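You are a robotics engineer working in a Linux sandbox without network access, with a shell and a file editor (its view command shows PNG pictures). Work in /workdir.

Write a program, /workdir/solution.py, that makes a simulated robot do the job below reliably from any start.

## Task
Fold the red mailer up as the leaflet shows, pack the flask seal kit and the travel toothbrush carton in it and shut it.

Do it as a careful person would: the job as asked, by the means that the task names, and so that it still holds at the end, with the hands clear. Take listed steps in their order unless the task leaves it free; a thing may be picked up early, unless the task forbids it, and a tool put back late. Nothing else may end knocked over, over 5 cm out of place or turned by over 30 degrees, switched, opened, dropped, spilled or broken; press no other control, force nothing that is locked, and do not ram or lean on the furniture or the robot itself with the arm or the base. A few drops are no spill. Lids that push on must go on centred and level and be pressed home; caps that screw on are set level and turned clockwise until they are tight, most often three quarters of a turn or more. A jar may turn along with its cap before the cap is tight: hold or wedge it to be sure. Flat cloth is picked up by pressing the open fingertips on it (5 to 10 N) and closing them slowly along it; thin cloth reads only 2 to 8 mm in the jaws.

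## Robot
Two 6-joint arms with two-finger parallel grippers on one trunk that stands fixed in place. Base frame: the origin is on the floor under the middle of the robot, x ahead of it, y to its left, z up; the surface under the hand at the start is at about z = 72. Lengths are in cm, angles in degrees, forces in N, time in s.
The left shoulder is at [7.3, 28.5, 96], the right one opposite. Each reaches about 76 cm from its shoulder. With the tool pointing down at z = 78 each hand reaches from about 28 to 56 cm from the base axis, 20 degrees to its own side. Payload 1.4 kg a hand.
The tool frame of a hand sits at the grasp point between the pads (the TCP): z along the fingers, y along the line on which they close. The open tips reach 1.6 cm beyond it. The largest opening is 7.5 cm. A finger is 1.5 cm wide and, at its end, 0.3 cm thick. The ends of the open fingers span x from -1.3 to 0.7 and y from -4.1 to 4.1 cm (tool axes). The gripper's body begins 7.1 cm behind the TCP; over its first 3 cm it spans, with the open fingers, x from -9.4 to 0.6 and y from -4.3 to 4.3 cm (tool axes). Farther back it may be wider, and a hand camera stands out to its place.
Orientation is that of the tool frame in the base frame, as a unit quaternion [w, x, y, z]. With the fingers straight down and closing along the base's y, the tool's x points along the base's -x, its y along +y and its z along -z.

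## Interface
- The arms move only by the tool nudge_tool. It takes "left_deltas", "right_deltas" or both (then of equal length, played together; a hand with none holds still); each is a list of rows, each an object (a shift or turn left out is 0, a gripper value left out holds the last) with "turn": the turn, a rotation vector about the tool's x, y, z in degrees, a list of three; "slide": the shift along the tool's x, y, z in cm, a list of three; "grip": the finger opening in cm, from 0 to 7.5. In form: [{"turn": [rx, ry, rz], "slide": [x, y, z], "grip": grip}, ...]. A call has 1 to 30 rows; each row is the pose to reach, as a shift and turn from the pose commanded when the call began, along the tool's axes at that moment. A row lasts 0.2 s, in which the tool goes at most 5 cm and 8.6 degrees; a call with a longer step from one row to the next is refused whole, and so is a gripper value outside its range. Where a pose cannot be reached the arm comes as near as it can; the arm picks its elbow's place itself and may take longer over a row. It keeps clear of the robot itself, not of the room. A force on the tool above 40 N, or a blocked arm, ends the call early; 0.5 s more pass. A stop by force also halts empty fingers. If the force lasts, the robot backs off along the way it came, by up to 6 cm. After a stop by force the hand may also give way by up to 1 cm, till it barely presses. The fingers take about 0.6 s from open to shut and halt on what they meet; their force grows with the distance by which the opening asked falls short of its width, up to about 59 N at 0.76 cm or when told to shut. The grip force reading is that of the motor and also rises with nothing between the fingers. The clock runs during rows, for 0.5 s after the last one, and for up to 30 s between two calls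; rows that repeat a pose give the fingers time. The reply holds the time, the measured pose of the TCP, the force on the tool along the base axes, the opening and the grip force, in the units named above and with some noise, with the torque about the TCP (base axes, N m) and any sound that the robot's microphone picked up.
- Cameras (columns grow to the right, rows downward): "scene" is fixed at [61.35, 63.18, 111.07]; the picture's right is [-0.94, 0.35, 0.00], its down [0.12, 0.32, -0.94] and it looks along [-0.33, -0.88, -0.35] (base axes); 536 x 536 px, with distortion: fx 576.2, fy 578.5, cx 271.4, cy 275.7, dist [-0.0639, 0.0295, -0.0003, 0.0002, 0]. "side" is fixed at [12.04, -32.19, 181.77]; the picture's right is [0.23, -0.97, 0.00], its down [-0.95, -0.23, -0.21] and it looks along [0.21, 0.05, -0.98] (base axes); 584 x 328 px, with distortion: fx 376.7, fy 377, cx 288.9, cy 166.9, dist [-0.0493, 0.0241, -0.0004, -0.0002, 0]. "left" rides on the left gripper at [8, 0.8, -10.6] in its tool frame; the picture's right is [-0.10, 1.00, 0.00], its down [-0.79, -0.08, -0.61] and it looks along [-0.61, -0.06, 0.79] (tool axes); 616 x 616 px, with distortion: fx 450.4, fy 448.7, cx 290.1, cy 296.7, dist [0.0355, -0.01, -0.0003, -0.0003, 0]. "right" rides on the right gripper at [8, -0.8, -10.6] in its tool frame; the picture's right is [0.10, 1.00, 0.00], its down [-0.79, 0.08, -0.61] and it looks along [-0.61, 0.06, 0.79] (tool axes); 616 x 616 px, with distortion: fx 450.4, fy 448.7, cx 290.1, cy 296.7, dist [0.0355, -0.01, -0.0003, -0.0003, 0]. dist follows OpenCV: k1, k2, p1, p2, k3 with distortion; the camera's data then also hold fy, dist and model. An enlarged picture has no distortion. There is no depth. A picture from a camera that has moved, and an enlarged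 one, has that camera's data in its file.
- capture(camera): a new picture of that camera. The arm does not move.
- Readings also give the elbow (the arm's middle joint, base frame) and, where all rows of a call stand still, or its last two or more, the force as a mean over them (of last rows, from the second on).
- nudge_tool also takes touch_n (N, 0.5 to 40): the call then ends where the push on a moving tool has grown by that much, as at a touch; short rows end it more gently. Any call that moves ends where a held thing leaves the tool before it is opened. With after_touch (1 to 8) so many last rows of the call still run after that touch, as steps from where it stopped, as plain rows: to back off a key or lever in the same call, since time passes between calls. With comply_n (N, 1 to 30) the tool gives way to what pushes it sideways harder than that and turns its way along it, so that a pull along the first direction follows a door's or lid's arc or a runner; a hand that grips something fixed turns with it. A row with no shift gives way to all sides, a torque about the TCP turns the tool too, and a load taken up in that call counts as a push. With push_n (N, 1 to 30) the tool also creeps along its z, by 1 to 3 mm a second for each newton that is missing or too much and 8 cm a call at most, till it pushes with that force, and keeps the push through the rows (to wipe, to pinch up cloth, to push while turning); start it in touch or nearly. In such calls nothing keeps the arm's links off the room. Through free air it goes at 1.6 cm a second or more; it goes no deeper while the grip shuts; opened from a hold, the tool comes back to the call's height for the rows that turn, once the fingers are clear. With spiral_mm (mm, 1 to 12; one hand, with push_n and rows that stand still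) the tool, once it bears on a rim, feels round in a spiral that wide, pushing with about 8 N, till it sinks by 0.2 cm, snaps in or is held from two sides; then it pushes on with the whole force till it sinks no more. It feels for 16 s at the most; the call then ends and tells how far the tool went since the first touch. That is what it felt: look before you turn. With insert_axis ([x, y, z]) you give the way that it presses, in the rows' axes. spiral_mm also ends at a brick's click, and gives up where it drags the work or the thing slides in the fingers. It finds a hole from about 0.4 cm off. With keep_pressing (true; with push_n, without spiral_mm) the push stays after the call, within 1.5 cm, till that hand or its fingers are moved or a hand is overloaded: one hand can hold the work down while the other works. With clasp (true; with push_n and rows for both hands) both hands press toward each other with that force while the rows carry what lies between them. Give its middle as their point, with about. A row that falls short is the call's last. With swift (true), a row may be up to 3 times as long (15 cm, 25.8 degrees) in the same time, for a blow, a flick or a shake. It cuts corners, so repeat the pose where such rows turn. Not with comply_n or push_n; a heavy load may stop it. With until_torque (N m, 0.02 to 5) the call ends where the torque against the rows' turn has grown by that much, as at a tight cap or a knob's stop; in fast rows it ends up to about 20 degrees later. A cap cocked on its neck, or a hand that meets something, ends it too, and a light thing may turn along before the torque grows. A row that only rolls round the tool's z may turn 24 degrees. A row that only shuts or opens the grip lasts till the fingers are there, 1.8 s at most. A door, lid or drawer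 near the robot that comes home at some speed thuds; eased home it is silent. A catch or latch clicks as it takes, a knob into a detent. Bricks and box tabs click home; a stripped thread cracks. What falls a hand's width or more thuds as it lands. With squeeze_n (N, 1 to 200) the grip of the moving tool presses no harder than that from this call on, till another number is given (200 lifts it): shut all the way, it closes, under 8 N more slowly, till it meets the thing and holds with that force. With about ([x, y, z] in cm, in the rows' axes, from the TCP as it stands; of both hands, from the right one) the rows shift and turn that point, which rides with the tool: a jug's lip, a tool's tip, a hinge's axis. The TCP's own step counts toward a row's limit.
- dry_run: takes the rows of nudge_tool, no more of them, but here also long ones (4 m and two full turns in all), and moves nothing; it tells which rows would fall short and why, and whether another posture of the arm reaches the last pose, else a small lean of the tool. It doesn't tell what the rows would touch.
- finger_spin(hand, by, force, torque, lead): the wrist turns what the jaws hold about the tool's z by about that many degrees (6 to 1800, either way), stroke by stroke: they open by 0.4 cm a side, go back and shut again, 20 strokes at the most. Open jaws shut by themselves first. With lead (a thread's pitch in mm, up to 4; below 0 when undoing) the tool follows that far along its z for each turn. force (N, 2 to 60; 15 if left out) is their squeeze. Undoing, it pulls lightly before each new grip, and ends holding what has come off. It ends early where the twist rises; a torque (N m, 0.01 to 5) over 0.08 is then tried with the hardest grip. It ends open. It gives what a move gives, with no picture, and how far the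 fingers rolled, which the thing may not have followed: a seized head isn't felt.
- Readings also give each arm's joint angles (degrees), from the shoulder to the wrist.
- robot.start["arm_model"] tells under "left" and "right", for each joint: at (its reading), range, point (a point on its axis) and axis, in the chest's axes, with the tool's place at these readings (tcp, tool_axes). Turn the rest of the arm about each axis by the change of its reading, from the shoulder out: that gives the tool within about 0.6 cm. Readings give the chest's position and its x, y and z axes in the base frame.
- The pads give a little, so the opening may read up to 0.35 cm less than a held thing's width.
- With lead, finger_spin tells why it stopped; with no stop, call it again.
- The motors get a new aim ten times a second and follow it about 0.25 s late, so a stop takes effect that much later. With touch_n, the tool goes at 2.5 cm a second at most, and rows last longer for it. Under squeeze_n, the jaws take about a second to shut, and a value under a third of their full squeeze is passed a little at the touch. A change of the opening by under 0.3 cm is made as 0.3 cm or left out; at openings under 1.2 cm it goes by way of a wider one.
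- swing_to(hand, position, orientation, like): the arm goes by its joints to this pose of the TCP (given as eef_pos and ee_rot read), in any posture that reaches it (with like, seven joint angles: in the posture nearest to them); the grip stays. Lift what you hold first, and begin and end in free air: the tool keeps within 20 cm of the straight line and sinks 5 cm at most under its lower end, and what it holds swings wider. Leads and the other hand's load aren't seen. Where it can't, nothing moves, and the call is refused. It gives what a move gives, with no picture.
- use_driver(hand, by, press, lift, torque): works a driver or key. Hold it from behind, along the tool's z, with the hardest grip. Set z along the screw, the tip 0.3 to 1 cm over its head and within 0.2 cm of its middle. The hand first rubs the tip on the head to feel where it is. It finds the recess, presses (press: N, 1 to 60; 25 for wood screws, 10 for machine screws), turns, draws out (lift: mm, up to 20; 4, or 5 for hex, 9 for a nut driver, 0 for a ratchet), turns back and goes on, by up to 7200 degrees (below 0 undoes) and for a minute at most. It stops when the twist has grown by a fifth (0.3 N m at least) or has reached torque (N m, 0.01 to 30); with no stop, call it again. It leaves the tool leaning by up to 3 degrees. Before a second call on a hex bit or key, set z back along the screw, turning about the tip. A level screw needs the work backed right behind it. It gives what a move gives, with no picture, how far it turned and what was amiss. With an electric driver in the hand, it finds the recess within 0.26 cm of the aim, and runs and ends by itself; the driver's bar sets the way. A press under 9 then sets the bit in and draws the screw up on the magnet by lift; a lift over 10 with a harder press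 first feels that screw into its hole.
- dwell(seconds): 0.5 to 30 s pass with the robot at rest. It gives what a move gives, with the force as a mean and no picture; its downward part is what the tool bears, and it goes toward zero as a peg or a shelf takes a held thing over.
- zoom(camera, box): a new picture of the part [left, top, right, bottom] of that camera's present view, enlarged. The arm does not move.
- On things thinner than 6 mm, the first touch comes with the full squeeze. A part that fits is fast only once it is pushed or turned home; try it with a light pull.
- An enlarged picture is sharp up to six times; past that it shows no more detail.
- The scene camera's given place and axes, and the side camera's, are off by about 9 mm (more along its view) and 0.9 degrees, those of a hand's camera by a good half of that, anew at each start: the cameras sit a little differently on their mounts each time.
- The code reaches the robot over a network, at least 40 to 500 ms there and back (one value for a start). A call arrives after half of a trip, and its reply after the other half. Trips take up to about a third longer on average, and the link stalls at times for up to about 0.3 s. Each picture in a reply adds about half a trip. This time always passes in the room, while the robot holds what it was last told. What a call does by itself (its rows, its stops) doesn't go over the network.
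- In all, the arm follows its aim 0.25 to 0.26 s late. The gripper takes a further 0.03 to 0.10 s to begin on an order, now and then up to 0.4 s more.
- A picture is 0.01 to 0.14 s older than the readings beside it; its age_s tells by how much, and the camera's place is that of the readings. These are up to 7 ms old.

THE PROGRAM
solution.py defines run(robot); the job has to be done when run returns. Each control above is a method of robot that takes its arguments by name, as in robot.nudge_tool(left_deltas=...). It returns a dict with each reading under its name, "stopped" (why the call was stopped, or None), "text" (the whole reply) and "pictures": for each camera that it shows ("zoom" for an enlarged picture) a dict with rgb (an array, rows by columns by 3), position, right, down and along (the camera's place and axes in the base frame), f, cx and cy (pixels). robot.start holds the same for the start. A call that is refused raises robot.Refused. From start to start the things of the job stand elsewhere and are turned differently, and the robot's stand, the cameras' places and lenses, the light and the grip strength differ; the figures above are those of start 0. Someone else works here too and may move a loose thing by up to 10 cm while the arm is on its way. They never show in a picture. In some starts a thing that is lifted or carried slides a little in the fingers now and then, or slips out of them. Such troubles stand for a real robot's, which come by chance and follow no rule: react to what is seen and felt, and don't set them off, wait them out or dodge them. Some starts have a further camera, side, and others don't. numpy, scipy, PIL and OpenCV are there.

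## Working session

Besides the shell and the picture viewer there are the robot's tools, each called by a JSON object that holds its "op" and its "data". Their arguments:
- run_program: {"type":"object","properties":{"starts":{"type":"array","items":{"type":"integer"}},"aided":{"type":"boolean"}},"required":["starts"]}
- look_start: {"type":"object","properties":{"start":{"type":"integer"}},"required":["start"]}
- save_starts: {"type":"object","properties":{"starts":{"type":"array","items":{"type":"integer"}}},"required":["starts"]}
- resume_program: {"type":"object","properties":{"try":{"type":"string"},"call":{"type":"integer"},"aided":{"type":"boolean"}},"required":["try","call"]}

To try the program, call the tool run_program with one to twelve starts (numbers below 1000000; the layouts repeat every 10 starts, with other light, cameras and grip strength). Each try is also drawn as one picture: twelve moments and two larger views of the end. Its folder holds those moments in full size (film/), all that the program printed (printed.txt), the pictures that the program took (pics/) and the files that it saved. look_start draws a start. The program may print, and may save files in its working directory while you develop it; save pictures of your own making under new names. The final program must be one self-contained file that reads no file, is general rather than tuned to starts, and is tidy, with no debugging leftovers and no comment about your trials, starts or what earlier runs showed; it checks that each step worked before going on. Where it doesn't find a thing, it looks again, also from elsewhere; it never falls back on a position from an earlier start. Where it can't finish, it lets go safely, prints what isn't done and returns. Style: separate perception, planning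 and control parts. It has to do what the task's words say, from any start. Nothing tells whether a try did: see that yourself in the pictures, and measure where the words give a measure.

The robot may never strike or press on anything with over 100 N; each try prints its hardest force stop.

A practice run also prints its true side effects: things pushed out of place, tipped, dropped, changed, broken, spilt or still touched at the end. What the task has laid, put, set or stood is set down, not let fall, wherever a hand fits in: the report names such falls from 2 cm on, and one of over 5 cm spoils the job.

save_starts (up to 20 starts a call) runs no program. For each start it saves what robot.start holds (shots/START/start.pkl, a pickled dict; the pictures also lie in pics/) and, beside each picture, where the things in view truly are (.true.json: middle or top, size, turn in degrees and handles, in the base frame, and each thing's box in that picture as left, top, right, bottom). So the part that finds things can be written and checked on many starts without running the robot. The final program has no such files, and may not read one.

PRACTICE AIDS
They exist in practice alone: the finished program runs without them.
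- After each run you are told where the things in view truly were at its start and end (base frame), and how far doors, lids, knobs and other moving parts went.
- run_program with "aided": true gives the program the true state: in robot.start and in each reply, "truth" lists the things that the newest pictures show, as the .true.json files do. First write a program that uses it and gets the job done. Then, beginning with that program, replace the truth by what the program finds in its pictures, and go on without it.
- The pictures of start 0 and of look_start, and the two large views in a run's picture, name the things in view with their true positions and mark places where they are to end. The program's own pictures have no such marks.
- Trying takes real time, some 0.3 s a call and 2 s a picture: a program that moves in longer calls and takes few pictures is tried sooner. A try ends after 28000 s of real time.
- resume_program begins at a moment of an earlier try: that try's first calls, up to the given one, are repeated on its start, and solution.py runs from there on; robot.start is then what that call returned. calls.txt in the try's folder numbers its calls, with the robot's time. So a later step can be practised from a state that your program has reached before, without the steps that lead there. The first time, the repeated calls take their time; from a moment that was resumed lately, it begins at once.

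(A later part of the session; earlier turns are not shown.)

```bash
cd /workdir; ls; ls src dev; wc -l src/*.py; cat src/a_geom.py
```

```text
__pycache__
dev
mont.py
pics
runs
shots
solution.py
src
start0
summ.py
dev:
a1.py
a2.py
a3.py
a4.py
base0.py
cam.py
e1.py
e2.py
e3.py
e4.py
e5.py
e6.py
e7.py
e8.py
geo.py
lg
lib_body.py
lib_box.py
lib_exp.py
lib_fit0.py
lib_geom.py
mk.sh
mk2.sh
mock.py
mock2.py
rect.py
s4.py
t_chk.py
t_env.py
tools.py
v.py
x_pic.py
x_shim.py
y_drag.py
y_walls.py

src:
a_geom.py
b_robot.py
c_box.py
e_plan.py
f_rig.py
g_moves.py
  114 src/a_geom.py
  188 src/b_robot.py
   93 src/c_box.py
  101 src/e_plan.py
  110 src/f_rig.py
   72 src/g_moves.py
  678 total
import math
from collections import namedtuple

import cv2
import numpy as np
from scipy.optimize import least_squares
from scipy.spatial.transform import Rotation

TABLE_Z = 72.0
UP = np.array([0.0, 0.0, 1.0])


class Trouble(Exception):
    """A step that could not be done."""


# ===========================================================================
# Geometry (cm and degrees; poses are 4 x 4 matrices, single or stacked)
# ===========================================================================

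def sind(deg):
    return np.sin(np.radians(deg))


def cosd(deg):
    return np.cos(np.radians(deg))


def bearing(x, y):
    return np.degrees(np.arctan2(y, x))


def wrap(deg):
    return (deg + 180.0) % 360.0 - 180.0


def unit(v):
    v = np.asarray(v, float)
    return v / np.linalg.norm(v, axis=-1, keepdims=True)


def rot(axis, deg):
    x, y, z = unit(axis)
    K = np.array([[0, -z, y], [z, 0, -x], [-y, x, 0]])
    a = np.radians(np.asarray(deg, float))[..., None, None]
    return np.eye(3) + np.sin(a) * K + (1 - np.cos(a)) * (K @ K)


def rotvec(R):
    return Rotation.from_matrix(R).as_rotvec(degrees=True)


def from_rotvec(v):
    return Rotation.from_rotvec(np.array(v, float), degrees=True).as_matrix()


def pose(R=np.eye(3), p=(0, 0, 0)):
    R, p = np.asarray(R, float), np.asarray(p, float)
    T = np.zeros(np.broadcast_shapes(R.shape[:-2], p.shape[:-1]) + (4, 4))
    T[..., :3, :3], T[..., :3, 3], T[..., 3, 3] = R, p, 1
    return T


def inv(T):
    R = T[..., :3, :3].swapaxes(-1, -2)
    return pose(R, -(R @ T[..., :3, 3:])[..., 0])


def apply(T, P):
    P = np.asarray(P, float)
    if P.ndim == 1:
        return T[..., :3, :3] @ P + T[..., :3, 3]
    return P @ T[..., :3, :3].swapaxes(-1, -2) + T[..., None, :3, 3]


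def turn_about(point, axis, deg):
    R = rot(axis, deg)
    point = np.asarray(point, float)
    return pose(R, point - R @ point)


def shifted(T, d):
    return pose(T[..., :3, :3], T[..., :3, 3] + np.asarray(d, float))


def on_table(x, y, yaw):
    return pose(rot(UP, yaw), (x, y, TABLE_Z))


def blend(A, B, s, point=(0, 0, 0)):
    """The pose part of the way from A to B, with the given point of it moving in a straight line."""
    R = A[:3, :3] @ from_rotvec(s * rotvec(A[:3, :3].T @ B[:3, :3]))
    return pose(R, (1 - s) * apply(A, point) + s * apply(B, point) - R @ np.asarray(point, float))


def gap(A, B):
    """Distance and angle between two poses."""
    return (float(np.linalg.norm(A[:3, 3] - B[:3, 3])),
            float(np.linalg.norm(rotvec(A[:3, :3].T @ B[:3, :3]))))


def nearest_rotation(M):
    u, _, vt = np.linalg.svd(np.asarray(M, float))
    return u @ vt


def hand(lean_x, lean_y, camera):
    """Tool axes: fingers down with the camera toward a bearing, then the wrist leant toward +x and +y."""
    return from_rotvec((-lean_y, lean_x, 0)) @ rot(UP, camera) @ np.diag([1.0, -1.0, -1.0])


def placed(R, point, target):
    """The pose with axes R that has its own `point` at `target`."""
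    return pose(R, np.asarray(target, float) - R @ np.asarray(point, float))
```

```bash
cd /workdir; cat src/b_robot.py src/c_box.py
```

```text
# ===========================================================================
# The robot: kinematics, the errors of its readings, and its bulk
# ===========================================================================

TIP = np.array([-0.2, 0.0, 1.6])
FULL_OPEN = 7.5
JOINT_STIFFNESS = np.array([80.0, 80.0, 80.0, 13.0, 12.0, 13.0])
JOINT_STICTION = np.array([0.17, 0.42, 0.28, 0.25, 0.28, 0.22])


class Kinematics:
    """One arm: shoulder yaw, three pitches, wrist yaw and roll, from the robot's own description."""

    def __init__(self, model, chest):
        keep = [0, 1, 3, 4, 5, 6]
        self.at = np.array(model['at'], float)[keep]
        self.range = np.array(model['range'], float)[keep]
        self.point = np.array(model['point'], float)[keep] + chest
        self.axis = unit(np.array(model['axis'], float)[keep])
        self.tool = pose(nearest_rotation(np.transpose(model['tool_axes'])), np.add(model['tcp'], chest))
        T, p, axes = self.chain([0, 0, 90, 0, 90, 0])
        centre = np.array([p[4, 0], p[0, 1], p[5, 2]])
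        self.sense = np.sign(axes[0, 2])
        self.wrist = apply(inv(T), centre) * (1, 0, 1)
        self.shoulder = (p[1, 0] - p[0, 0], p[1, 2])
        self.links = (p[2, 2] - p[1, 2], np.linalg.norm(p[3] - p[2]), centre[0] - p[3, 0])
        self.crook = bearing(p[3, 0] - p[2, 0], p[3, 2] - p[2, 2])

    def chain(self, q):
        """Tool pose, and each joint's point and axis, at the joint angles q."""
        q = np.asarray(q, float)
        T = pose(p=np.zeros(q.shape[:-1] + (3,)))
        points, axes = [], []
        for i in range(6):
            points.append(apply(T, self.point[i]))
            axes.append(T[..., :3, :3] @ self.axis[i])
            T = T @ turn_about(self.point[i], self.axis[i], q[..., i] - self.at[i])
        return T @ self.tool, np.stack(points, -2), np.stack(axes, -2)

    def solve(self, T):
        """Joint angles for a tool pose; beyond the arm's length the elbow comes out of its range."""
        upper, fore, last = self.links
        d = apply(T, self.wrist) - self.point[0]
        yaw = bearing(d[..., 0], d[..., 1])
        R = rot(UP, -yaw) @ T[..., :3, :3]
        x, z = R[..., 0], R[..., 2]
        pitch = bearing(z[..., 0], -z[..., 2])
        out = np.hypot(d[..., 0], d[..., 1]) - self.shoulder[0] - last * cosd(pitch)
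        up = d[..., 2] + self.point[0, 2] - self.shoulder[1] + last * sind(pitch)
        c = (out ** 2 + up ** 2 - upper ** 2 - fore ** 2) / (2 * upper * fore)
        bend = np.degrees(np.arccos(np.clip(c, -1, 1)))
        shoulder = 90 - bearing(out, up) - bearing(upper + fore * cosd(bend), fore * sind(bend))
        elbow = bend + self.crook - 100 * np.maximum(c - 1, 0)
        x0 = np.stack([-sind(pitch), 0 * pitch, -cosd(pitch)], -1)
        roll = bearing((x * x0).sum(-1), (x * np.cross(z, x0)).sum(-1))
        swing = np.degrees(np.arcsin(np.clip(-z[..., 1], -1, 1)))
        return np.stack([self.sense * yaw, shoulder, elbow, wrap(pitch - shoulder - elbow + 90),
                         90 + self.sense * swing, self.sense * roll], -1)

    def margin(self, q):
        """Degrees left to the nearest end of a joint; a nearly straight elbow counts as one."""
        low = np.maximum(self.range[:, 0], (-180, -180, self.crook + 12, -180, 12, -180))
        high = np.minimum(self.range[:, 1], (180, 180, 180, 180, 168, 180))
        return np.minimum(q - low, high - q).min(-1)

    def gravity(self, q):
        """Rough torque of the arm's own weight on each joint (N m)."""
        T, points, axes = self.chain(q)
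        torque = np.zeros(np.shape(q))
        for mass, centre, joint in ((1.5, points[..., 1:3, :].mean(-2), 1), (1.0, points[..., 2:4, :].mean(-2), 2),
                                    (0.4, points[..., 4, :], 3), (1.0, apply(T, (-4.3, 0, -10)), 5)):
            moment = (np.cross(centre[..., None, :] - points, -0.0981 * mass * UP) * axes).sum(-1)
            torque[..., :joint + 1] += moment[..., :joint + 1]
        return torque


class Errors:
    """How an arm truly lies against its readings: joint offsets, sag, its base and its camera's mount."""

    SPREAD = np.array([0.8, 0.8, 0.8, 3.5, 2.0, 2.0] + [0.4] * 3 + [0.5] * 3
                      + [0.01, 0.1, 0.1, 0.3, 0.3, 0.3] + [0.4] * 3 + [0.3] * 3)

    def __init__(self, kin, values=None):
        self.kin = kin
        self.values = np.zeros(24) if values is None else np.asarray(values, float)
        v = self.values
        self.offset, self.sag = v[:6], v[12:18]
        self.mount = pose(from_rotvec(v[9:12]), v[6:9])
        R = from_rotvec(v[18:21])
        self.base = pose(R, v[21:24] + kin.point[0] - R @ kin.point[0])

    def true_joints(self, q):
        return q + self.offset + self.sag * self.kin.gravity(q)

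    def true_pose(self, q):
        return self.base @ self.kin.chain(self.true_joints(q))[0]

    def readings(self, T):
        """The joint readings at which the tool truly has the pose T."""
        q = self.kin.solve(inv(self.base) @ T)
        return q - self.offset - self.sag * self.kin.gravity(q - self.offset)


def _finger_balls():
    """Balls [x, y, z, radius] that fill a finger whose pad lies in the plane y = 0."""
    balls = []
    for z, back, thick in ((1.38, -0.9, 0.3), (0.9, -1.3, 0.4), (0.3, -1.8, 0.55), (-0.4, -2.3, 0.75),
                           (-1.3, -3.0, 1.05), (-2.4, -4.0, 1.5), (-3.7, -5.7, 2.1), (-5.6, -9.4, 2.7)):
        r = max(thick / 2, 0.2)
        count = max(2, math.ceil((0.55 - back - 2 * r) / (1.8 * r)) + 1)
        balls += [(x, thick / 2, z, r) for x in np.linspace(back + r, 0.55 - r, count)]
    return np.array(balls)


def _palm_balls():
    balls = [(x, y, -8.5, 1.5) for x in (-8.0, -5.6, -3.2, -0.8) for y in (-2.9, -1.0, 1.0, 2.9)]
    balls += [(-4.3, 0, z, 3.1) for z in (-11.5, -14.0, -16.5, -19.0)]
    balls += [(x, 0.15 * x, -11.5, 1.0) for x in (0.0, 1.6, 3.2, 4.8, 6.4)]
    return np.array(balls + [(8.6, 1.3, -11.2, 1.9)])


FINGER_BALLS, PALM_BALLS = _finger_balls(), _palm_balls()
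FINGERS = 2 * len(FINGER_BALLS)
BALL_RADII = np.r_[FINGER_BALLS[:, 3], FINGER_BALLS[:, 3], PALM_BALLS[:, 3], [3.6] * 7, 3.2, 3.2, 3.0]
BALL_DEPTH = np.r_[FINGER_BALLS[:, 2], FINGER_BALLS[:, 2], np.full(len(BALL_RADII) - FINGERS, -10.0)]


def finger_centres(opening):
    finger = FINGER_BALLS[:, :3] + np.multiply.outer(opening, (0, 0.5, 0))[..., None, :]
    return np.concatenate([finger, finger * (1, -1, 1)], -2)


def resting(R, opening, point, target):
    """The pose with axes R that has `point` over the target and its lowest fingertip at the target's height."""
    T = placed(R, point, target)
    lowest = (apply(T, finger_centres(opening))[:, 2] - BALL_RADII[:FINGERS]).min()
    return shifted(T, (target[2] - lowest) * UP)


class Arm:
    """What is known of one arm: where it is, and what it was last told."""

    def __init__(self, name, start):
        self.name = name
        self.side = 1 if name == 'left' else -1
        self.kin = Kinematics(start['arm_model'][name], np.array(start['chest position'], float))
        self.errors = Errors(self.kin)
        self.read(start)
        self.forget_aim()

    def read(self, reply):
        w, x, y, z = reply[self.name + '_ee_rot']
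        self.raw = pose(Rotation.from_quat((x, y, z, w)).as_matrix(), reply[self.name + '_eef_pos'])
        self.q = self.kin.solve(self.raw)
        self.pose = self.errors.true_pose(self.q)
        self.force = np.array(reply.get(self.name + '_mean force', reply[self.name + '_wrist_force']))
        self.opening = reply[self.name + '_grip_width']

    def forget_aim(self):
        self.sent, self.aim = self.raw, self.pose
        self.push, self.point, self.grip = np.zeros(3), TIP, self.opening
        self.wanted, self.lead = self.q, np.zeros(6)

    def margin(self, T):
        return self.kin.margin(self.errors.readings(T))

    def order(self, T, push):
        """The next pose to ask for, so that the soft, sticky arm gets to the true pose T and exerts `push`."""
        q = self.errors.readings(T)
        self.lead = np.clip(self.lead + 2.5 * (q - self.wanted), -JOINT_STICTION, JOINT_STICTION)
        self.wanted = q
        _, points, axes = self.kin.chain(q + self.errors.offset)
        torque = np.cross(axes, apply(T, self.point) - points) @ push / 100
        q = q + self.lead + np.degrees(torque / JOINT_STIFFNESS)
        return self.kin.chain(np.clip(q, self.kin.range[:, 0] + 1, self.kin.range[:, 1] - 1))[0]

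    def balls(self, T, opening):
        """Centres of the balls that fill the fingers, hand and forearm (radii: BALL_RADII)."""
        _, points, _ = self.kin.chain(self.kin.solve(T))
        elbow, pitch = points[..., 2, :], points[..., 3, :]
        centre = apply(T, self.kin.wrist)
        out = unit(points[..., 4, :] - centre)
        arm = [elbow + s * (pitch - elbow) for s in np.linspace(0, 1, 7)]
        arm += [centre + 5 * out, centre + 8 * out, (pitch + centre + 7 * out) / 2]
        fingers = apply(T, finger_centres(np.broadcast_to(opening, T.shape[:-2])))
        return np.concatenate([fingers, apply(T, PALM_BALLS[:, :3] * (1, self.side, 1)), np.stack(arm, -2)], -2)


# ===========================================================================
# The mailer: u runs to its right, v to its back, w up; origin under the base's middle
# ===========================================================================

CARD = 0.26


def _mirror(points):
    return [(-u, v) for u, v in reversed(points)]


def _panels():
    """name: (parent, point on the crease, crease axis, outline on the flat blank)."""
    notch = [(1.08 * math.cos(a), -11.45 + 1.08 * math.sin(a)) for a in np.linspace(math.pi, 0, 7)]
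    corner = [(6.07 + 2.2 * math.cos(a), 25.0 + 2.2 * math.sin(a)) for a in np.linspace(0, math.pi / 2, 5)]
    panels = {
        'base': (None, None, None, [(-9.84, -5.15), (9.84, -5.15), (9.84, 5.15), (-9.84, 5.15)]),
        'front': ('base', (0, -5.15), (-1, 0),
                  [(-9.55, -11.45)] + notch + [(9.55, -11.45), (9.55, -5.15), (-9.55, -5.15)]),
        'back': ('base', (0, 5.15), (1, 0), [(-9.55, 5.15), (9.55, 5.15), (9.55, 11.5), (-9.55, 11.5)]),
        'lid': ('back', (0, 11.5), (1, 0), [(-8.75, 11.5), (8.75, 11.5), (8.75, 21.35), (-8.75, 21.35)]),
        'flap': ('lid', (0, 21.3), (1, 0), [(-8.27, 21.3), (8.27, 21.3)] + corner + _mirror(corner)),
    }
    ear = [(9.5, 5.5), (13.8, 5.5), (14.25, 5.95), (14.25, 9.66), (11.8, 11.11), (9.5, 11.28)]
    sided = {
        'front_ear': ('front', 9.5, [(u, -v) for u, v in reversed(ear)]),
        'back_ear': ('back', 9.5, ear),
        'outer': ('base', 9.84, [(9.84, -5.31), (16.17, -5.31), (16.17, 5.31), (9.84, 5.31)]),
        'top': ('outer', 16.13, [(16.13, -4.88), (16.8, -4.86), (16.8, 4.86), (16.13, 4.88)]),
        'inner': ('top', 16.8, [(16.8, -4.86), (22.97, -4.56), (22.97, 4.56), (16.8, 4.86)]),
        'wing': ('lid', 8.69, [(8.69, 11.8), (9.63, 11.9), (10.47, 12.23), (11.36, 12.79), (12.45, 13.79),
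                               (13.24, 14.72), (14.12, 16.05), (14.12, 18.85), (8.69, 20.9)]),
    }
    for side, s in (('R', 1), ('L', -1)):
        for name, (parent, u, outline) in sided.items():
            parent = parent + side if parent in sided else parent
            panels[name + side] = (parent, (s * u, 0), (0, -s), outline if s > 0 else _mirror(outline))
    return panels


PANELS = _panels()
CREASES = [name for name in PANELS if name != 'base']


def panel_frames(angles):
    """Each panel's map from the flat blank into the box's frame."""
    frames = {'base': np.eye(4)}
    for name in CREASES:
        parent, point, axis, _ = PANELS[name]
        a = angles.get(name, 0.0)
        frames[name] = frames[parent] @ turn_about((*point, CARD / 2), (*axis, 0), a) if a else frames[parent]
    return frames


def _hull(outline):
    """Outward edge normals and offsets of an outline's convex hull."""
    corners = cv2.convexHull(np.array(outline, np.float32))[:, 0].astype(float)
    normals = unit((np.roll(corners, -1, 0) - corners)[:, ::-1] * (1, -1))
    normals *= np.sign(((corners - corners.mean(0)) * normals).sum(1))[:, None]
    return normals, (normals * corners).sum(1)


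HULLS = {name: _hull(panel[3]) for name, panel in PANELS.items()}


class Mailer:
    """Where the mailer lies and how far each crease is bent."""

    def __init__(self, x, y, yaw, angles=None):
        self.x, self.y, self.yaw = float(x), float(y), float(wrap(yaw))
        self.angles = dict(dict.fromkeys(CREASES, 0.0), **(angles or {}))
        self.pose = on_table(x, y, yaw)

    def bent(self, **angles):
        return Mailer(self.x, self.y, self.yaw, dict(self.angles, **angles))

    def at(self, x, y, yaw):
        return Mailer(x, y, yaw, self.angles)

    def frames(self):
        return {name: self.pose @ F for name, F in panel_frames(self.angles).items()}

    def gaps(self, points):
        """Distance of the points from each panel."""
        result = {}
        for name, F in self.frames().items():
            P = apply(inv(F), points)
            normals, offsets = HULLS[name]
            beside = np.maximum((P[..., :2] @ normals.T - offsets).max(-1), 0)
            result[name] = np.hypot(beside, np.maximum(np.abs(P[..., 2] - CARD / 2) - CARD / 2, 0))
        return result
```

```bash
cd /workdir; cat src/e_plan.py src/f_rig.py src/g_moves.py
```

```text
# ===========================================================================
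# Planning: what the arms must keep clear of, and ways through it
# ===========================================================================

Step = namedtuple('Step', 'pose grip push', defaults=(None, None))


def box_gap(points, centre, size):
    """Distance of points from a box that is square to their axes."""
    return np.linalg.norm(np.maximum(np.abs(points - centre) - np.multiply(size, 0.5), 0), axis=-1)


class Room:
    """The things on the table as last seen."""

    KEEP_OUT = (((0, 0, 75), (28, 104, 24)), ((-4, 0, 110), (20, 44, 60)), ((85, -60, 85), (50, 84, 40)))

    def __init__(self):
        self.mailer = None
        self.items = {}

    def gaps(self, points):
        """Distance of the points from each thing."""
        result = {'table': points[..., 2] - TABLE_Z}
        for i, (centre, size) in enumerate(self.KEEP_OUT):
            result['zone%d' % i] = box_gap(points, centre, size)
        for name, item in self.items.items():
            result[name] = box_gap(apply(inv(item.pose), points), 0, item.size)
        if self.mailer is not None:
            result.update(self.mailer.gaps(points))
        return result

    def clearance(self, arm, T, opening, other=None):
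        """The least gap between the arm and anything else, at each of the stacked poses T."""
        centres = arm.balls(T, opening)
        least = (np.min(list(self.gaps(centres).values()), 0) - BALL_RADII).min(-1)
        if other is not None:
            least = np.minimum(least, arms_gap(centres, other.balls(other.pose, other.opening)) - ARMS_APART)
        return least


ARMS_APART = 1.0


def arms_gap(centres, others):
    a, b = centres[..., COARSE, :], others[..., COARSE, :]
    d = np.linalg.norm(a[..., :, None, :] - b[..., None, :, :], axis=-1)
    return (d - BALL_RADII[COARSE, None] - BALL_RADII[COARSE]).min((-1, -2))


COARSE = np.flatnonzero((BALL_RADII > 0.5) | (BALL_DEPTH > 1))
JOINT_REACH = np.array([0.8, 0.8, 0.7, 0.5, 0.4, 0.2])


def plan_transit(room, arm, other, goal, opening, berth=2.0):
    """Poses that lead the arm to the goal through free air, found by two trees that grow in joint space."""
    kin = arm.kin
    ends = [kin.solve(arm.aim), kin.solve(goal)]
    end_poses = kin.chain(ends)[0]
    end_gaps = room.clearance(arm, end_poses, opening, other)
    least_margin = min(3.0, arm.margin(end_poses).min() - 0.5)

    def length(a, b):
        return np.abs(a - b) @ JOINT_REACH

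    def line(a, b, step):
        return np.linspace(a, b, int(length(a, b) / step) + 2)[1:]

    def free(a, b):
        q = line(a, b, 2.0)
        T = kin.chain(q)[0]
        need = np.min([np.minimum(berth, g - 0.25 + 0.08 * length(q, e)) for g, e in zip(end_gaps, ends)], 0)
        return arm.margin(T).min() >= least_margin and (room.clearance(arm, T, opening, other) >= need).all()

    def search():
        rng = np.random.default_rng(0)
        trees = [[[ends[0]]], [[ends[1]]]]
        for k in range(600):
            mine, theirs = trees[k % 2], trees[1 - k % 2]
            if k < 8:
                target = kin.solve(shifted(end_poses[k % 2], (6, 12, 20, 28)[k // 2] * unit((-(k // 4) / 2, 0, 1))))
            else:
                target = ends[0] + rng.uniform(-0.1, 1.1, 6) * (ends[1] - ends[0]) + rng.normal(0, 22, 6)
            branch = min(mine, key=lambda path: length(path[-1], target))
            target = branch[-1] + (target - branch[-1]) * min(1, 40 / (length(branch[-1], target) + 1e-6))
            if not free(branch[-1], target):
                continue
            mine.append(branch + [target])
            for far in sorted(theirs, key=lambda path: length(path[-1], target))[:3]:
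                if free(target, far[-1]):
                    return (mine[-1] + far[::-1])[::1 - 2 * (k % 2)]
        raise Trouble('no free way for the %s arm' % arm.name)

    path = ends if free(*ends) else search()
    i = 0
    while i < len(path) - 2:
        j = next(j for j in range(len(path) - 1, i, -1) if j == i + 1 or free(path[i], path[j]))
        path, i = path[:i + 1] + path[j:], i + 1
    return list(kin.chain(np.concatenate([line(a, b, 5.0) for a, b in zip(path, path[1:])]))[0][:-1]) + [goal]


# ===========================================================================
# Control
# ===========================================================================

class Rig:
    """Plays true poses on the two soft arms."""

    ROW_TIME = 0.2

    def __init__(self, robot, room):
        self.robot, self.room = robot, room
        self.left, self.right = Arm('left', robot.start), Arm('right', robot.start)
        self.arms = (self.left, self.right)
        self.adrift = set(self.arms)

    def other(self, arm):
        return self.left if arm is self.right else self.right

    def on_side(self, side):
        return self.right if side > 0 else self.left

    def call(self, control, **arguments):
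        try:
            reply = getattr(self.robot, control)(**arguments)
        except self.robot.Refused as refusal:
            raise Trouble('%s was refused: %s' % (control, refusal))
        if 'left_eef_pos' in reply:
            for arm in self.arms:
                arm.read(reply)
        return reply

    def wait(self, seconds):
        self.call('dwell', seconds=seconds)

    def _rows(self, paths, speed, turn):
        """The steps of each arm, cut into rows that the arms play together."""
        rows = {arm: [Step(arm.aim, None, arm.push)] for arm in paths}
        for steps in zip(*paths.values()):
            legs, count = {}, 1
            for arm, step in zip(paths, steps):
                last = rows[arm][-1]
                step = step if isinstance(step, Step) else Step(step)
                step = step._replace(push=last.push if step.push is None else np.asarray(step.push, float))
                distance, angle = gap(last.pose, step.pose)
                count = max(count, distance / speed / self.ROW_TIME, angle / turn / self.ROW_TIME,
                            np.linalg.norm(step.push - last.push) / 2.5)
                legs[arm] = last, step
            count = math.ceil(count - 1e-6)
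            for arm, (last, step) in legs.items():
                rows[arm] += [Step(blend(last.pose, step.pose, s, arm.point), step.grip,
                                   last.push + s * (step.push - last.push)) for s in np.arange(1, count + 1) / count]
        return {arm: steps[1:] for arm, steps in rows.items()}

    def play(self, paths, speed=12.0, turn=30.0, hold=0, **options):
        """Lead one or both arms through their steps; a stop or a row that falls short is trouble."""
        rows = {arm: steps + steps[-1:] * hold for arm, steps in self._rows(paths, speed, turn).items()}
        for first in range(0, len(rows[next(iter(rows))]), 30):
            arguments, orders = dict(options), {}
            for arm, steps in rows.items():
                deltas = arguments[arm.name + '_deltas'] = []
                for step in steps[first:first + 30]:
                    orders[arm] = step, arm.order(step.pose, step.push)
                    D = inv(arm.sent) @ orders[arm][1]
                    deltas.append({'slide': D[:3, 3].tolist(), 'turn': rotvec(D[:3, :3]).tolist()})
                    if step.grip is not None:
                        deltas[-1]['grip'] = arm.grip = float(np.clip(step.grip, 0, FULL_OPEN))
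            reply = self.call('nudge_tool', **arguments)
            for arm, (step, order) in orders.items():
                arm.sent, arm.aim, arm.push = order, step.pose, step.push
            if reply['stopped'] or 'out of reach' in reply['text']:
                for arm in rows:
                    arm.forget_aim()
                    self.adrift.add(arm)
                raise Trouble('the move ended early: %s' % (reply['stopped'] or 'out of reach'))

    def move(self, arm, *steps, **options):
        self.play({arm: steps}, **options)

    def settle(self, arm, T, tolerance=0.1, tries=3):
        """Bring the working point to its place in T; returns how far the aim had to lead it."""
        lead = np.zeros(3)
        self.move(arm, T, hold=1)
        for _ in range(tries):
            miss = apply(T, arm.point) - apply(arm.pose, arm.point)
            if np.linalg.norm(miss) < tolerance:
                break
            lead += 0.8 * miss
            self.move(arm, shifted(T, lead), hold=1)
        return lead

    def _anchor(self, arm):
        """Tell the arm an absolute pose, so that what it was last told is known again."""
        order = arm.order(arm.aim, arm.push)
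        x, y, z, w = Rotation.from_matrix(order[:3, :3]).as_quat()
        self.call('swing_to', hand=arm.name, position=order[:3, 3].tolist(), orientation=[w, x, y, z],
                  like=np.insert(arm.q, 2, 0).tolist())
        arm.sent = order
        self.adrift.discard(arm)

    def go(self, arm, goal, grip=None, speed=18.0):
        """Take the hand to a pose through free air."""
        if arm.margin(goal) < 0:
            raise Trouble('a pose is out of the %s arm\'s reach' % arm.name)
        opening = arm.opening if grip is None else max(grip, arm.opening)
        way = plan_transit(self.room, arm, self.other(arm), goal, opening)
        self.move(arm, *[Step(T, grip, (0, 0, 0)) for T in way], speed=speed, turn=36.0)
        if arm in self.adrift:
            self._anchor(arm)


class Flank:
    """The mailer's frame for work on its right (+1) or left (-1) side: u runs outward on that side."""

    def __init__(self, box, side):
        self.pose, self.side = box.pose, side
        self.letter = 'R' if side > 0 else 'L'

    def vector(self, u, v, w):
        return self.pose[:3, :3] @ (self.side * u, v, w)

    def point(self, u, v, w):
        return self.pose[:3, 3] + self.vector(u, v, w)

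    def axes(self, lean_u, lean_v, camera):
        return self.pose[:3, :3] @ hand(self.side * lean_u, lean_v, 90 + self.side * (camera - 90))

    def tip(self, posture, place, point=TIP):
        return placed(self.axes(*posture), point, self.point(*place))

    def rest(self, posture, place, opening=0.0, point=TIP):
        return resting(self.axes(*posture), opening, point, self.point(*place))


def pad_point(R, opening, outward):
    """The end of the pad of the finger that lies toward `outward`."""
    return TIP + (0, np.sign(R[:, 1] @ outward) * opening / 2, 0)


def swept(angle, radius, offset=0.0):
    """[out, up] from a crease to a point `offset` behind a panel that is bent by the angle."""
    return (radius * cosd(angle) + offset * sind(angle), radius * sind(angle) - offset * cosd(angle))


def easy_axes(arm, point):
    """Fingers down, the camera toward the arm's shoulder, and the wrist leant that way as far as the reach needs."""
    back = arm.kin.point[0, :2] - point[:2]
    lean = np.interp(np.linalg.norm(back), (45, 64), (0, 32)) * unit(back)
    return hand(*lean, bearing(*back))


NOOK = np.array([14.85, 5.9])


def plan_drag(room, arms, goal):
    """Two fingertips in opposite nooks of the flat blank take it toward the goal, as far as they can in one stroke.

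    Returns the blank's poses and, for each arm, its nook and its poses.
    """
    box = room.mailer
    shift, turn = np.subtract(goal[:2], (box.x, box.y)), wrap(goal[2] - box.yaw)
    count = int(max(np.linalg.norm(shift) / 1.5, abs(turn) / 4)) + 2
    way = [box.at(*((box.x, box.y) + min(1.0, 1.8 * s) * shift), box.yaw + s * turn)
           for s in np.linspace(0, 1, count)]
    options = []
    for corner in ((1, 1), (1, -1), (-1, 1), (-1, -1)):
        strokes, fine, ease = {}, np.ones(count, bool), 0.0
        for arm, sign in zip(arms, (1, -1)):
            nook = sign * NOOK * corner
            points = [apply(b.pose, (*nook, 0)) for b in way]
            poses = np.array([resting(easy_axes(arm, p), 0.0, TIP, p) for p in points])
            strokes[arm] = nook, poses
            fine &= arm.margin(poses) > 3
            ease += arm.margin(poses).min()
        fine &= arms_gap(*[arm.balls(strokes[arm][1], 0.0) for arm in arms]) > 3
        reached = count if fine.all() else int(fine.argmin())
        options.append((reached, ease, {arm: (nook, poses[:reached]) for arm, (nook, poses) in strokes.items()}))
    reached, _, strokes = max(options, key=lambda option: option[:2])
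    if reached < 2:
        raise Trouble('the blank lies where the two hands cannot take hold of it')
    return way[:reached], strokes
```

```bash
cd /workdir; cat dev/mk2.sh dev/x_shim.py dev/x_pic.py dev/y_drag.py dev/y_walls.py dev/e8.py; cat dev/mock2.py
```

```text
#!/bin/bash
cd /workdir; cat src/[abcefg]_*.py dev/s4.py dev/x_pic.py dev/x_shim.py "$@" > solution.py; python3 -m py_compile solution.py

import pickle, json
def log(*a):
    s = ' '.join(str(np.round(x, 2).tolist()) if isinstance(x, (np.ndarray, float, tuple)) else str(x) for x in a)
    with open('log.txt', 'a') as f: f.write(s + '\n')
NAMES = {'front wall':'front','back wall':'back','lid':'lid','tuck flap':'flap'}
for _s,_l in (('left','L'),('right','R')):
    for _a,_b in (('front ear','front_ear'),('back ear','back_ear'),('outer wall','outer'),('wall top','top'),('inner wall','inner'),('lid wing','wing')): NAMES[_s+' '+_a]=_b+_l
class DevRig(Rig):
    def __init__(s, robot, room):
        if 'arm_model' not in robot.start: robot.start['arm_model']=MODEL
        s.n=0; s.truth={}; s.fresh={}; s.shots=[]
        Rig.__init__(s, robot, room)
        for a in s.arms:
            a.errors=Errors(a.kin, CAL[a.name][:24]); a.read(robot.start); a.forget_aim()
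    def call(s, control, **kw):
        s.n+=1
        r=Rig.call(s, control, **kw)
        s.fresh={t['name']:t for t in r.get('truth') or []}; s.truth.update(s.fresh)
        for l in r['text'].split('\n'):
            if not l.startswith(('t:','left_','right_','chest','taken')) and 'joints allow' not in l and 'times; it has' not in l: log('>>', s.n, l[:300])
        if r.get('stopped'): log('stopped', r['stopped'])
        return r
    def look(s, cam, P, half):
        pic = Picture(dict(CAMS[cam], rgb=np.zeros(CAMS[cam]['shape'])))
        c = pic.project(np.array(P, float)); r = half * pic.f[0] / np.linalg.norm(pic.pose[:3, 3] - P)
        a = pic.w / pic.h; ry = min(r, pic.h / 2 - 1); rx = ry * a
        c = np.clip(c, [rx, ry], [pic.w - rx, pic.h - ry])
        return s.call('zoom', camera=cam, box=[float(x) for x in (c[0] - rx, c[1] - ry, c[0] + rx, c[1] + ry)])
    def see(s, tag='', cams=('side','scene'), at=(0,3,5), half=20):
        box=s.room.mailer; seen={}
        for c in cams:
            if c in ('left','right'): s.call('capture',camera=c)
            else: s.look(c, apply(box.pose,at), half)
            seen.update(s.fresh)
        ang={NAMES.get(n[11:],n):t['now'] for n,t in seen.items() if 'now' in t and n.startswith('red mailer')}
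        x,y,yaw=box.x,box.y,box.yaw
        if 'red mailer' in seen:
            t=seen['red mailer']; x,y=t['centre'][:2]; yaw=t['yaw']
            if t['tilt']: log('   tilt',t['tilt'],t['centre'])
        s.room.mailer=box=Mailer(x,y,yaw,dict(box.angles,**{k:v for k,v in ang.items() if k in PANELS}))
        log('#%d'%s.n,tag,'box %.1f %.1f %.0f'%(x,y,yaw),' '.join('%s=%.0f'%kv for kv in sorted(ang.items()) if abs(kv[1])>=1))
        return box
    def st(s, a, tag=''):
        B=s.room.mailer.pose
        log('   ',a.name,tag,'at',apply(inv(B)@a.pose,a.point),'aim',apply(inv(B)@a.aim,a.point),'F',a.force@B[:3,:3],'open',a.opening)
    def probe(s,a,T,tag):
        O=a.order(T,np.zeros(3)); D=inv(a.sent)@O
        r=s.robot.dry_run(**{a.name+'_deltas':[dict(slide=D[:3,3].tolist(),turn=rotvec(D[:3,:3]).tolist())]})
        log('probe',tag,[l[:250] for l in r['text'].split('\n') if not l.startswith(('t:','left_','right_','chest'))])

class Picture:
    """A picture with its camera; `pose` maps camera axes (right, down, along) into the base frame."""

    def __init__(self, data):
        self.rgb = data['rgb']
        u, _, vt = np.linalg.svd(np.column_stack([data['right'], data['down'], data['along']]))
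        self.given = pose(u @ vt, data['position'])
        self.pose = self.given.copy()
        self.f = np.array([data['f'], data.get('fy', data['f'])], float)
        self.c = np.array([data['cx'], data['cy']], float)
        dist = data.get('dist')
        self.dist = np.zeros(5) if dist is None else np.asarray(dist, float)
        self.h, self.w = self.rgb.shape[:2]

    def to_pixels(self, Q):
        """Pixels of points given in the camera's axes."""
        depth = np.maximum(Q[..., 2], 0.5)
        x, y = Q[..., 0] / depth, Q[..., 1] / depth
        k1, k2, p1, p2, k3 = self.dist
        r2 = np.minimum(x * x + y * y, 1.5)
        radial = 1 + r2 * (k1 + r2 * (k2 + r2 * k3))
        xd = x * radial + 2 * p1 * x * y + p2 * (r2 + 2 * x * x)
        yd = y * radial + p1 * (r2 + 2 * y * y) + 2 * p2 * x * y
        return np.stack([xd, yd], -1) * self.f + self.c

    def project(self, P):
        return self.to_pixels(apply(inv(self.pose), P))

    def rays(self, pixels):
        K = np.array([[self.f[0], 0, self.c[0]], [0, self.f[1], self.c[1]], [0, 0, 1]])
        xy = cv2.undistortPoints(np.asarray(pixels, float).reshape(-1, 1, 2), K, self.dist).reshape(-1, 2)
        return np.column_stack([xy, np.ones(len(xy))]) @ self.pose[:3, :3].T

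    def on_level(self, pixels, z):
        d = self.rays(pixels)
        return self.pose[:3, 3] + d * ((z - self.pose[2, 3]) / d[:, 2:3])

def drag(rig, goal):
    way, strokes = plan_drag(rig.room, rig.arms, goal)
    B = way[0].pose[:3, :3]
    outs = {arm: B @ (*np.sign(nook), 0) for arm, (nook, _) in strokes.items()}
    for arm, (nook, poses) in strokes.items():
        arm.point = TIP
        rig.go(arm, shifted(poses[0], 1.2 * outs[arm] + 3 * UP), 0.0)
    rig.play({arm: [Step(shifted(poses[0], 1.2 * outs[arm] + 0.5 * UP)), Step(shifted(poses[0], 1.2 * outs[arm]), None, -1.5 * UP)] for arm, (nook, poses) in strokes.items()}, hold=1, speed=6)
    for a in rig.arms: rig.st(a, 'down')
    paths = {}
    for arm, (nook, poses) in strokes.items():
        ahead = unit(np.gradient(apply(poses, TIP), axis=0) * (1, 1, 0) + 1e-6)
        paths[arm] = [Step(T, None, -1.0 * UP - 2 * b.pose[:3, :3] @ unit((*nook, 0)) + 2 * d * (i > 0)) for i, (T, b, d) in enumerate(zip(poses, way, ahead))]
    rig.play(paths, speed=6, hold=2)
    rig.room.mailer = way[-1]; B = way[-1].pose[:3, :3]
    for a in rig.arms: rig.st(a, 'end')
    rig.play({arm: [shifted(arm.aim, (apply(arm.aim, TIP) - apply(arm.pose, TIP)) * (1, 1, 0))] for arm in strokes}, speed=4, hold=2)
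    for a in rig.arms: rig.st(a, 'end')
    rig.play({arm: [Step(shifted(arm.pose, 0.8 * B @ (*np.sign(nook), 0)), None, (0, 0, 0)), shifted(arm.pose, B @ (*(1.2 * np.sign(nook)), 4))] for arm, (nook, poses) in strokes.items()})
    log('wanted', way[-1].x, way[-1].y, way[-1].yaw); rig.see('dragged', ('side',))

def hold(rig, arm, f, posture, place, force=14.0):
    T = f.rest(posture, place + (CARD,))
    arm.point = TIP
    rig.go(arm, shifted(T, 3 * UP), 0.0)
    lead = rig.settle(arm, shifted(T, 0.5 * UP), 0.2, 2)
    rig.move(arm, Step(shifted(T, lead), None, -force * UP), hold=1)

def let_go(rig, arm, way=3 * UP):
    rig.move(arm, Step(arm.aim, None, (0, 0, 0)), shifted(arm.aim, way))

def pry(rig, arm, f, out, edge, lever, camera, opening=4.5, top=40, lean=7, tilt=(0, 0), F=7):
    out = np.array(out, float); outward = f.vector(*out, 0)
    P = (*(lean * out + tilt), camera)
    arm.point = pad_point(f.axes(*P), opening, outward)
    def at(beyond, w):
        return f.rest(P, (*(edge + beyond * out), w), opening, arm.point)
    rig.go(arm, at(0.8, 3), opening)
    lead = rig.settle(arm, at(0.7, 0.6), tries=2)
    rig.move(arm, Step(shifted(at(0.6, 0), lead), None, -2 * UP), Step(at(0, 0), None, -F * outward - 2 * UP), hold=2, speed=4); rig.st(arm, 'pushed')
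    def arc(a):
        radial = cosd(a) * outward + sind(a) * UP; along = cosd(a) * UP - sind(a) * outward
        return Step(at(lever * (cosd(a) - 1), lever * sind(a)), None, -F * radial + along)
    rig.move(arm, *[arc(a) for a in np.linspace(3, top, 12)], speed=2.5, hold=1); rig.st(arm, 'top')
    rig.see('pry', ('scene',))
    rig.move(arm, Step(at(lever * (cosd(top) - 1) + 1.5, lever * sind(top) + 1.5), None, (0, 0, 0)), speed=5)

def back_wall(rig):
    box = rig.room.mailer; l, r = Flank(box, -1), Flank(box, 1); L, R = rig.left, rig.right
    hold(rig, R, r, (10, -30, -60), (1, 8))
    pry(rig, L, l, (1, 0), np.array((14.25, 8)), 4.75, -90)
    box = rig.see('pried'); l, r = Flank(box, -1), Flank(box, 1)
    let_go(rig, R); hold(rig, R, r, (0, -55, 0), (-2, -2.5))
    L.point = TIP; P = (55, -15, -105)
    rig.go(L, l.rest(P, (16.5, 7.6, 2.5)), 0.0)
    lead = rig.settle(L, l.rest(P, (15.5, 7.6, 0.5)))
    rig.move(L, Step(shifted(l.rest(P, (15, 7.6, 0)), lead), None, -1.5 * UP), hold=1)
    rig.move(L, l.rest(P, (11, 8, 0)), speed=5, hold=1); rig.st(L); rig.see('under')
    rig.move(L, l.rest(P, (8.2, 8, 0)), speed=5, hold=1); rig.st(L); rig.see('under')
    def arc(a):
        o, u = swept(a, np.interp(a, (40, 110), (3, 5)), 0.7)
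        return Step(l.tip(np.add(P, np.interp(a, (30, 90), (0, 1)) * np.array((1, 15, 15))), (8.2, 5.15 + o, max(.13 + u, .35))), None, (0, 0, 0))
    for a0, a1 in ((20, 60), (70, 100), (110, 130), (140, 150)):
        rig.move(L, *map(arc, range(a0, a1 + 1, 10)), speed=6, hold=1); rig.st(L, a1); rig.see('sweep %d' % a1)
    rig.wait(15)
    rig.move(L, *map(arc, range(140, 69, -10)), speed=6)
    rig.move(L, shifted(L.aim, l.vector(8, 1, 3))); rig.see('free')
    rig.go(L, l.tip((10, -10, -90), (24, -5, 14)))
    let_go(rig, R); rig.see('back done')

def run(robot):
    room = Room(); rig = DevRig(robot, room); rng = np.random.default_rng(0); D = []
    for k in range(7):
        base = {}
        for a in rig.arms:
            while True:
                p = np.array([rng.uniform(30, 58), a.side * rng.uniform(20, 40), rng.uniform(84, 92)])
                T = placed(hand(*rng.uniform(-45, 45, 2), bearing(*(a.kin.point[0, :2] - p[:2])) + rng.uniform(-60, 60)), TIP, p)
                if a.margin(T) > 14 and room.clearance(a, T, 7.5) > 4: break
            rig.go(a, T); base[a] = a.kin.solve(T)
        for j in range(9):
            amp = (4, 4, 1.5, 4, 4, 1.5, 4, 0.7, 4)[j]
            for a in rig.arms:
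                a.qq = base[a] + rng.uniform(-amp, amp, 6) if amp == 4 else a.qq + rng.uniform(-amp, amp, 6)
            q0 = {a: (a.kin.solve(a.sent), a.q) for a in rig.arms}
            rig.play({a: [a.kin.chain(a.qq)[0]] for a in rig.arms}, speed=(3, 12)[j % 2], turn=(8, 30)[j % 2], hold=1)
            for a in rig.arms: D.append((a.name, j, *q0[a], a.kin.solve(a.sent), a.q, a.kin.gravity(a.q)))
    pickle.dump(D, open('fr.pkl', 'wb'))
# kinematic dry run: python3 mock2.py start
import sys,os,pickle,json,glob,time,numpy as np
ns={}; exec(compile(open('/workdir/solution.py').read(),'solution.py','exec'),ns); globals().update(ns)
class Mock:
    class Refused(Exception): pass
    def __init__(s,n):
        s.start=pickle.load(open(f'/workdir/shots/{n}/start.pkl','rb'))
        s.r=dict(s.start); s.A={k:Arm(k,s.start) for k in ('left','right')}; s.T={k:a.raw for k,a in s.A.items()}; s.calls=0; s.t=0
    def put(s,k,T):
        q=s.A[k].kin.solve(T)
        if s.A[k].kin.margin(q)<0: print('mock: short',k,np.round(q))
        s.T[k]=T; s.r[k+'_eef_pos']=T[:3,3].tolist(); s.r[k+'_ee_rot']=np.roll(Rotation.from_matrix(T[:3,:3]).as_quat(),1).tolist()
    def out(s):
        s.calls+=1; s.t+=.5
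        return dict(s.r,text='',stopped=None)
    def swing_to(s,hand,position,orientation,like=None): s.put(hand,pose(Rotation.from_quat(np.roll(orientation,-1)).as_matrix(),position)); return s.out()
    def nudge_tool(s,left_deltas=None,right_deltas=None,**kw):
        s.t+=.2*len(left_deltas or right_deltas)
        for k,rows in (('left',left_deltas),('right',right_deltas)):
            T0=s.T[k]; prev=T0
            for r in rows or []:
                T=T0@pose(from_rotvec(r['turn']),r['slide']); d,a=gap(prev,T); prev=T
                if d>5 or a>8.6: print('mock: row too long',d,a)
                s.put(k,T)
                if 'grip' in r: s.r[k+'_grip_width']=r['grip']
        return s.out()
    def dry_run(s,**kw): return s.out()
    def dwell(s,seconds): s.t+=seconds; return s.out()
    def capture(s,camera): return dict(s.out(),pictures={camera:s.start['pictures'][camera]})
    def zoom(s,camera,box): return dict(s.out(),pictures={'zoom':s.start['pictures'][camera]})
os.makedirs('/tmp/mock',exist_ok=True); os.chdir('/tmp/mock'); open('log.txt','w')
t0=time.time(); m=Mock(int(sys.argv[1])); run(m); print('ok',m.calls,'calls',round(m.t),'s robot',round(time.time()-t0),'s cpu')
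```

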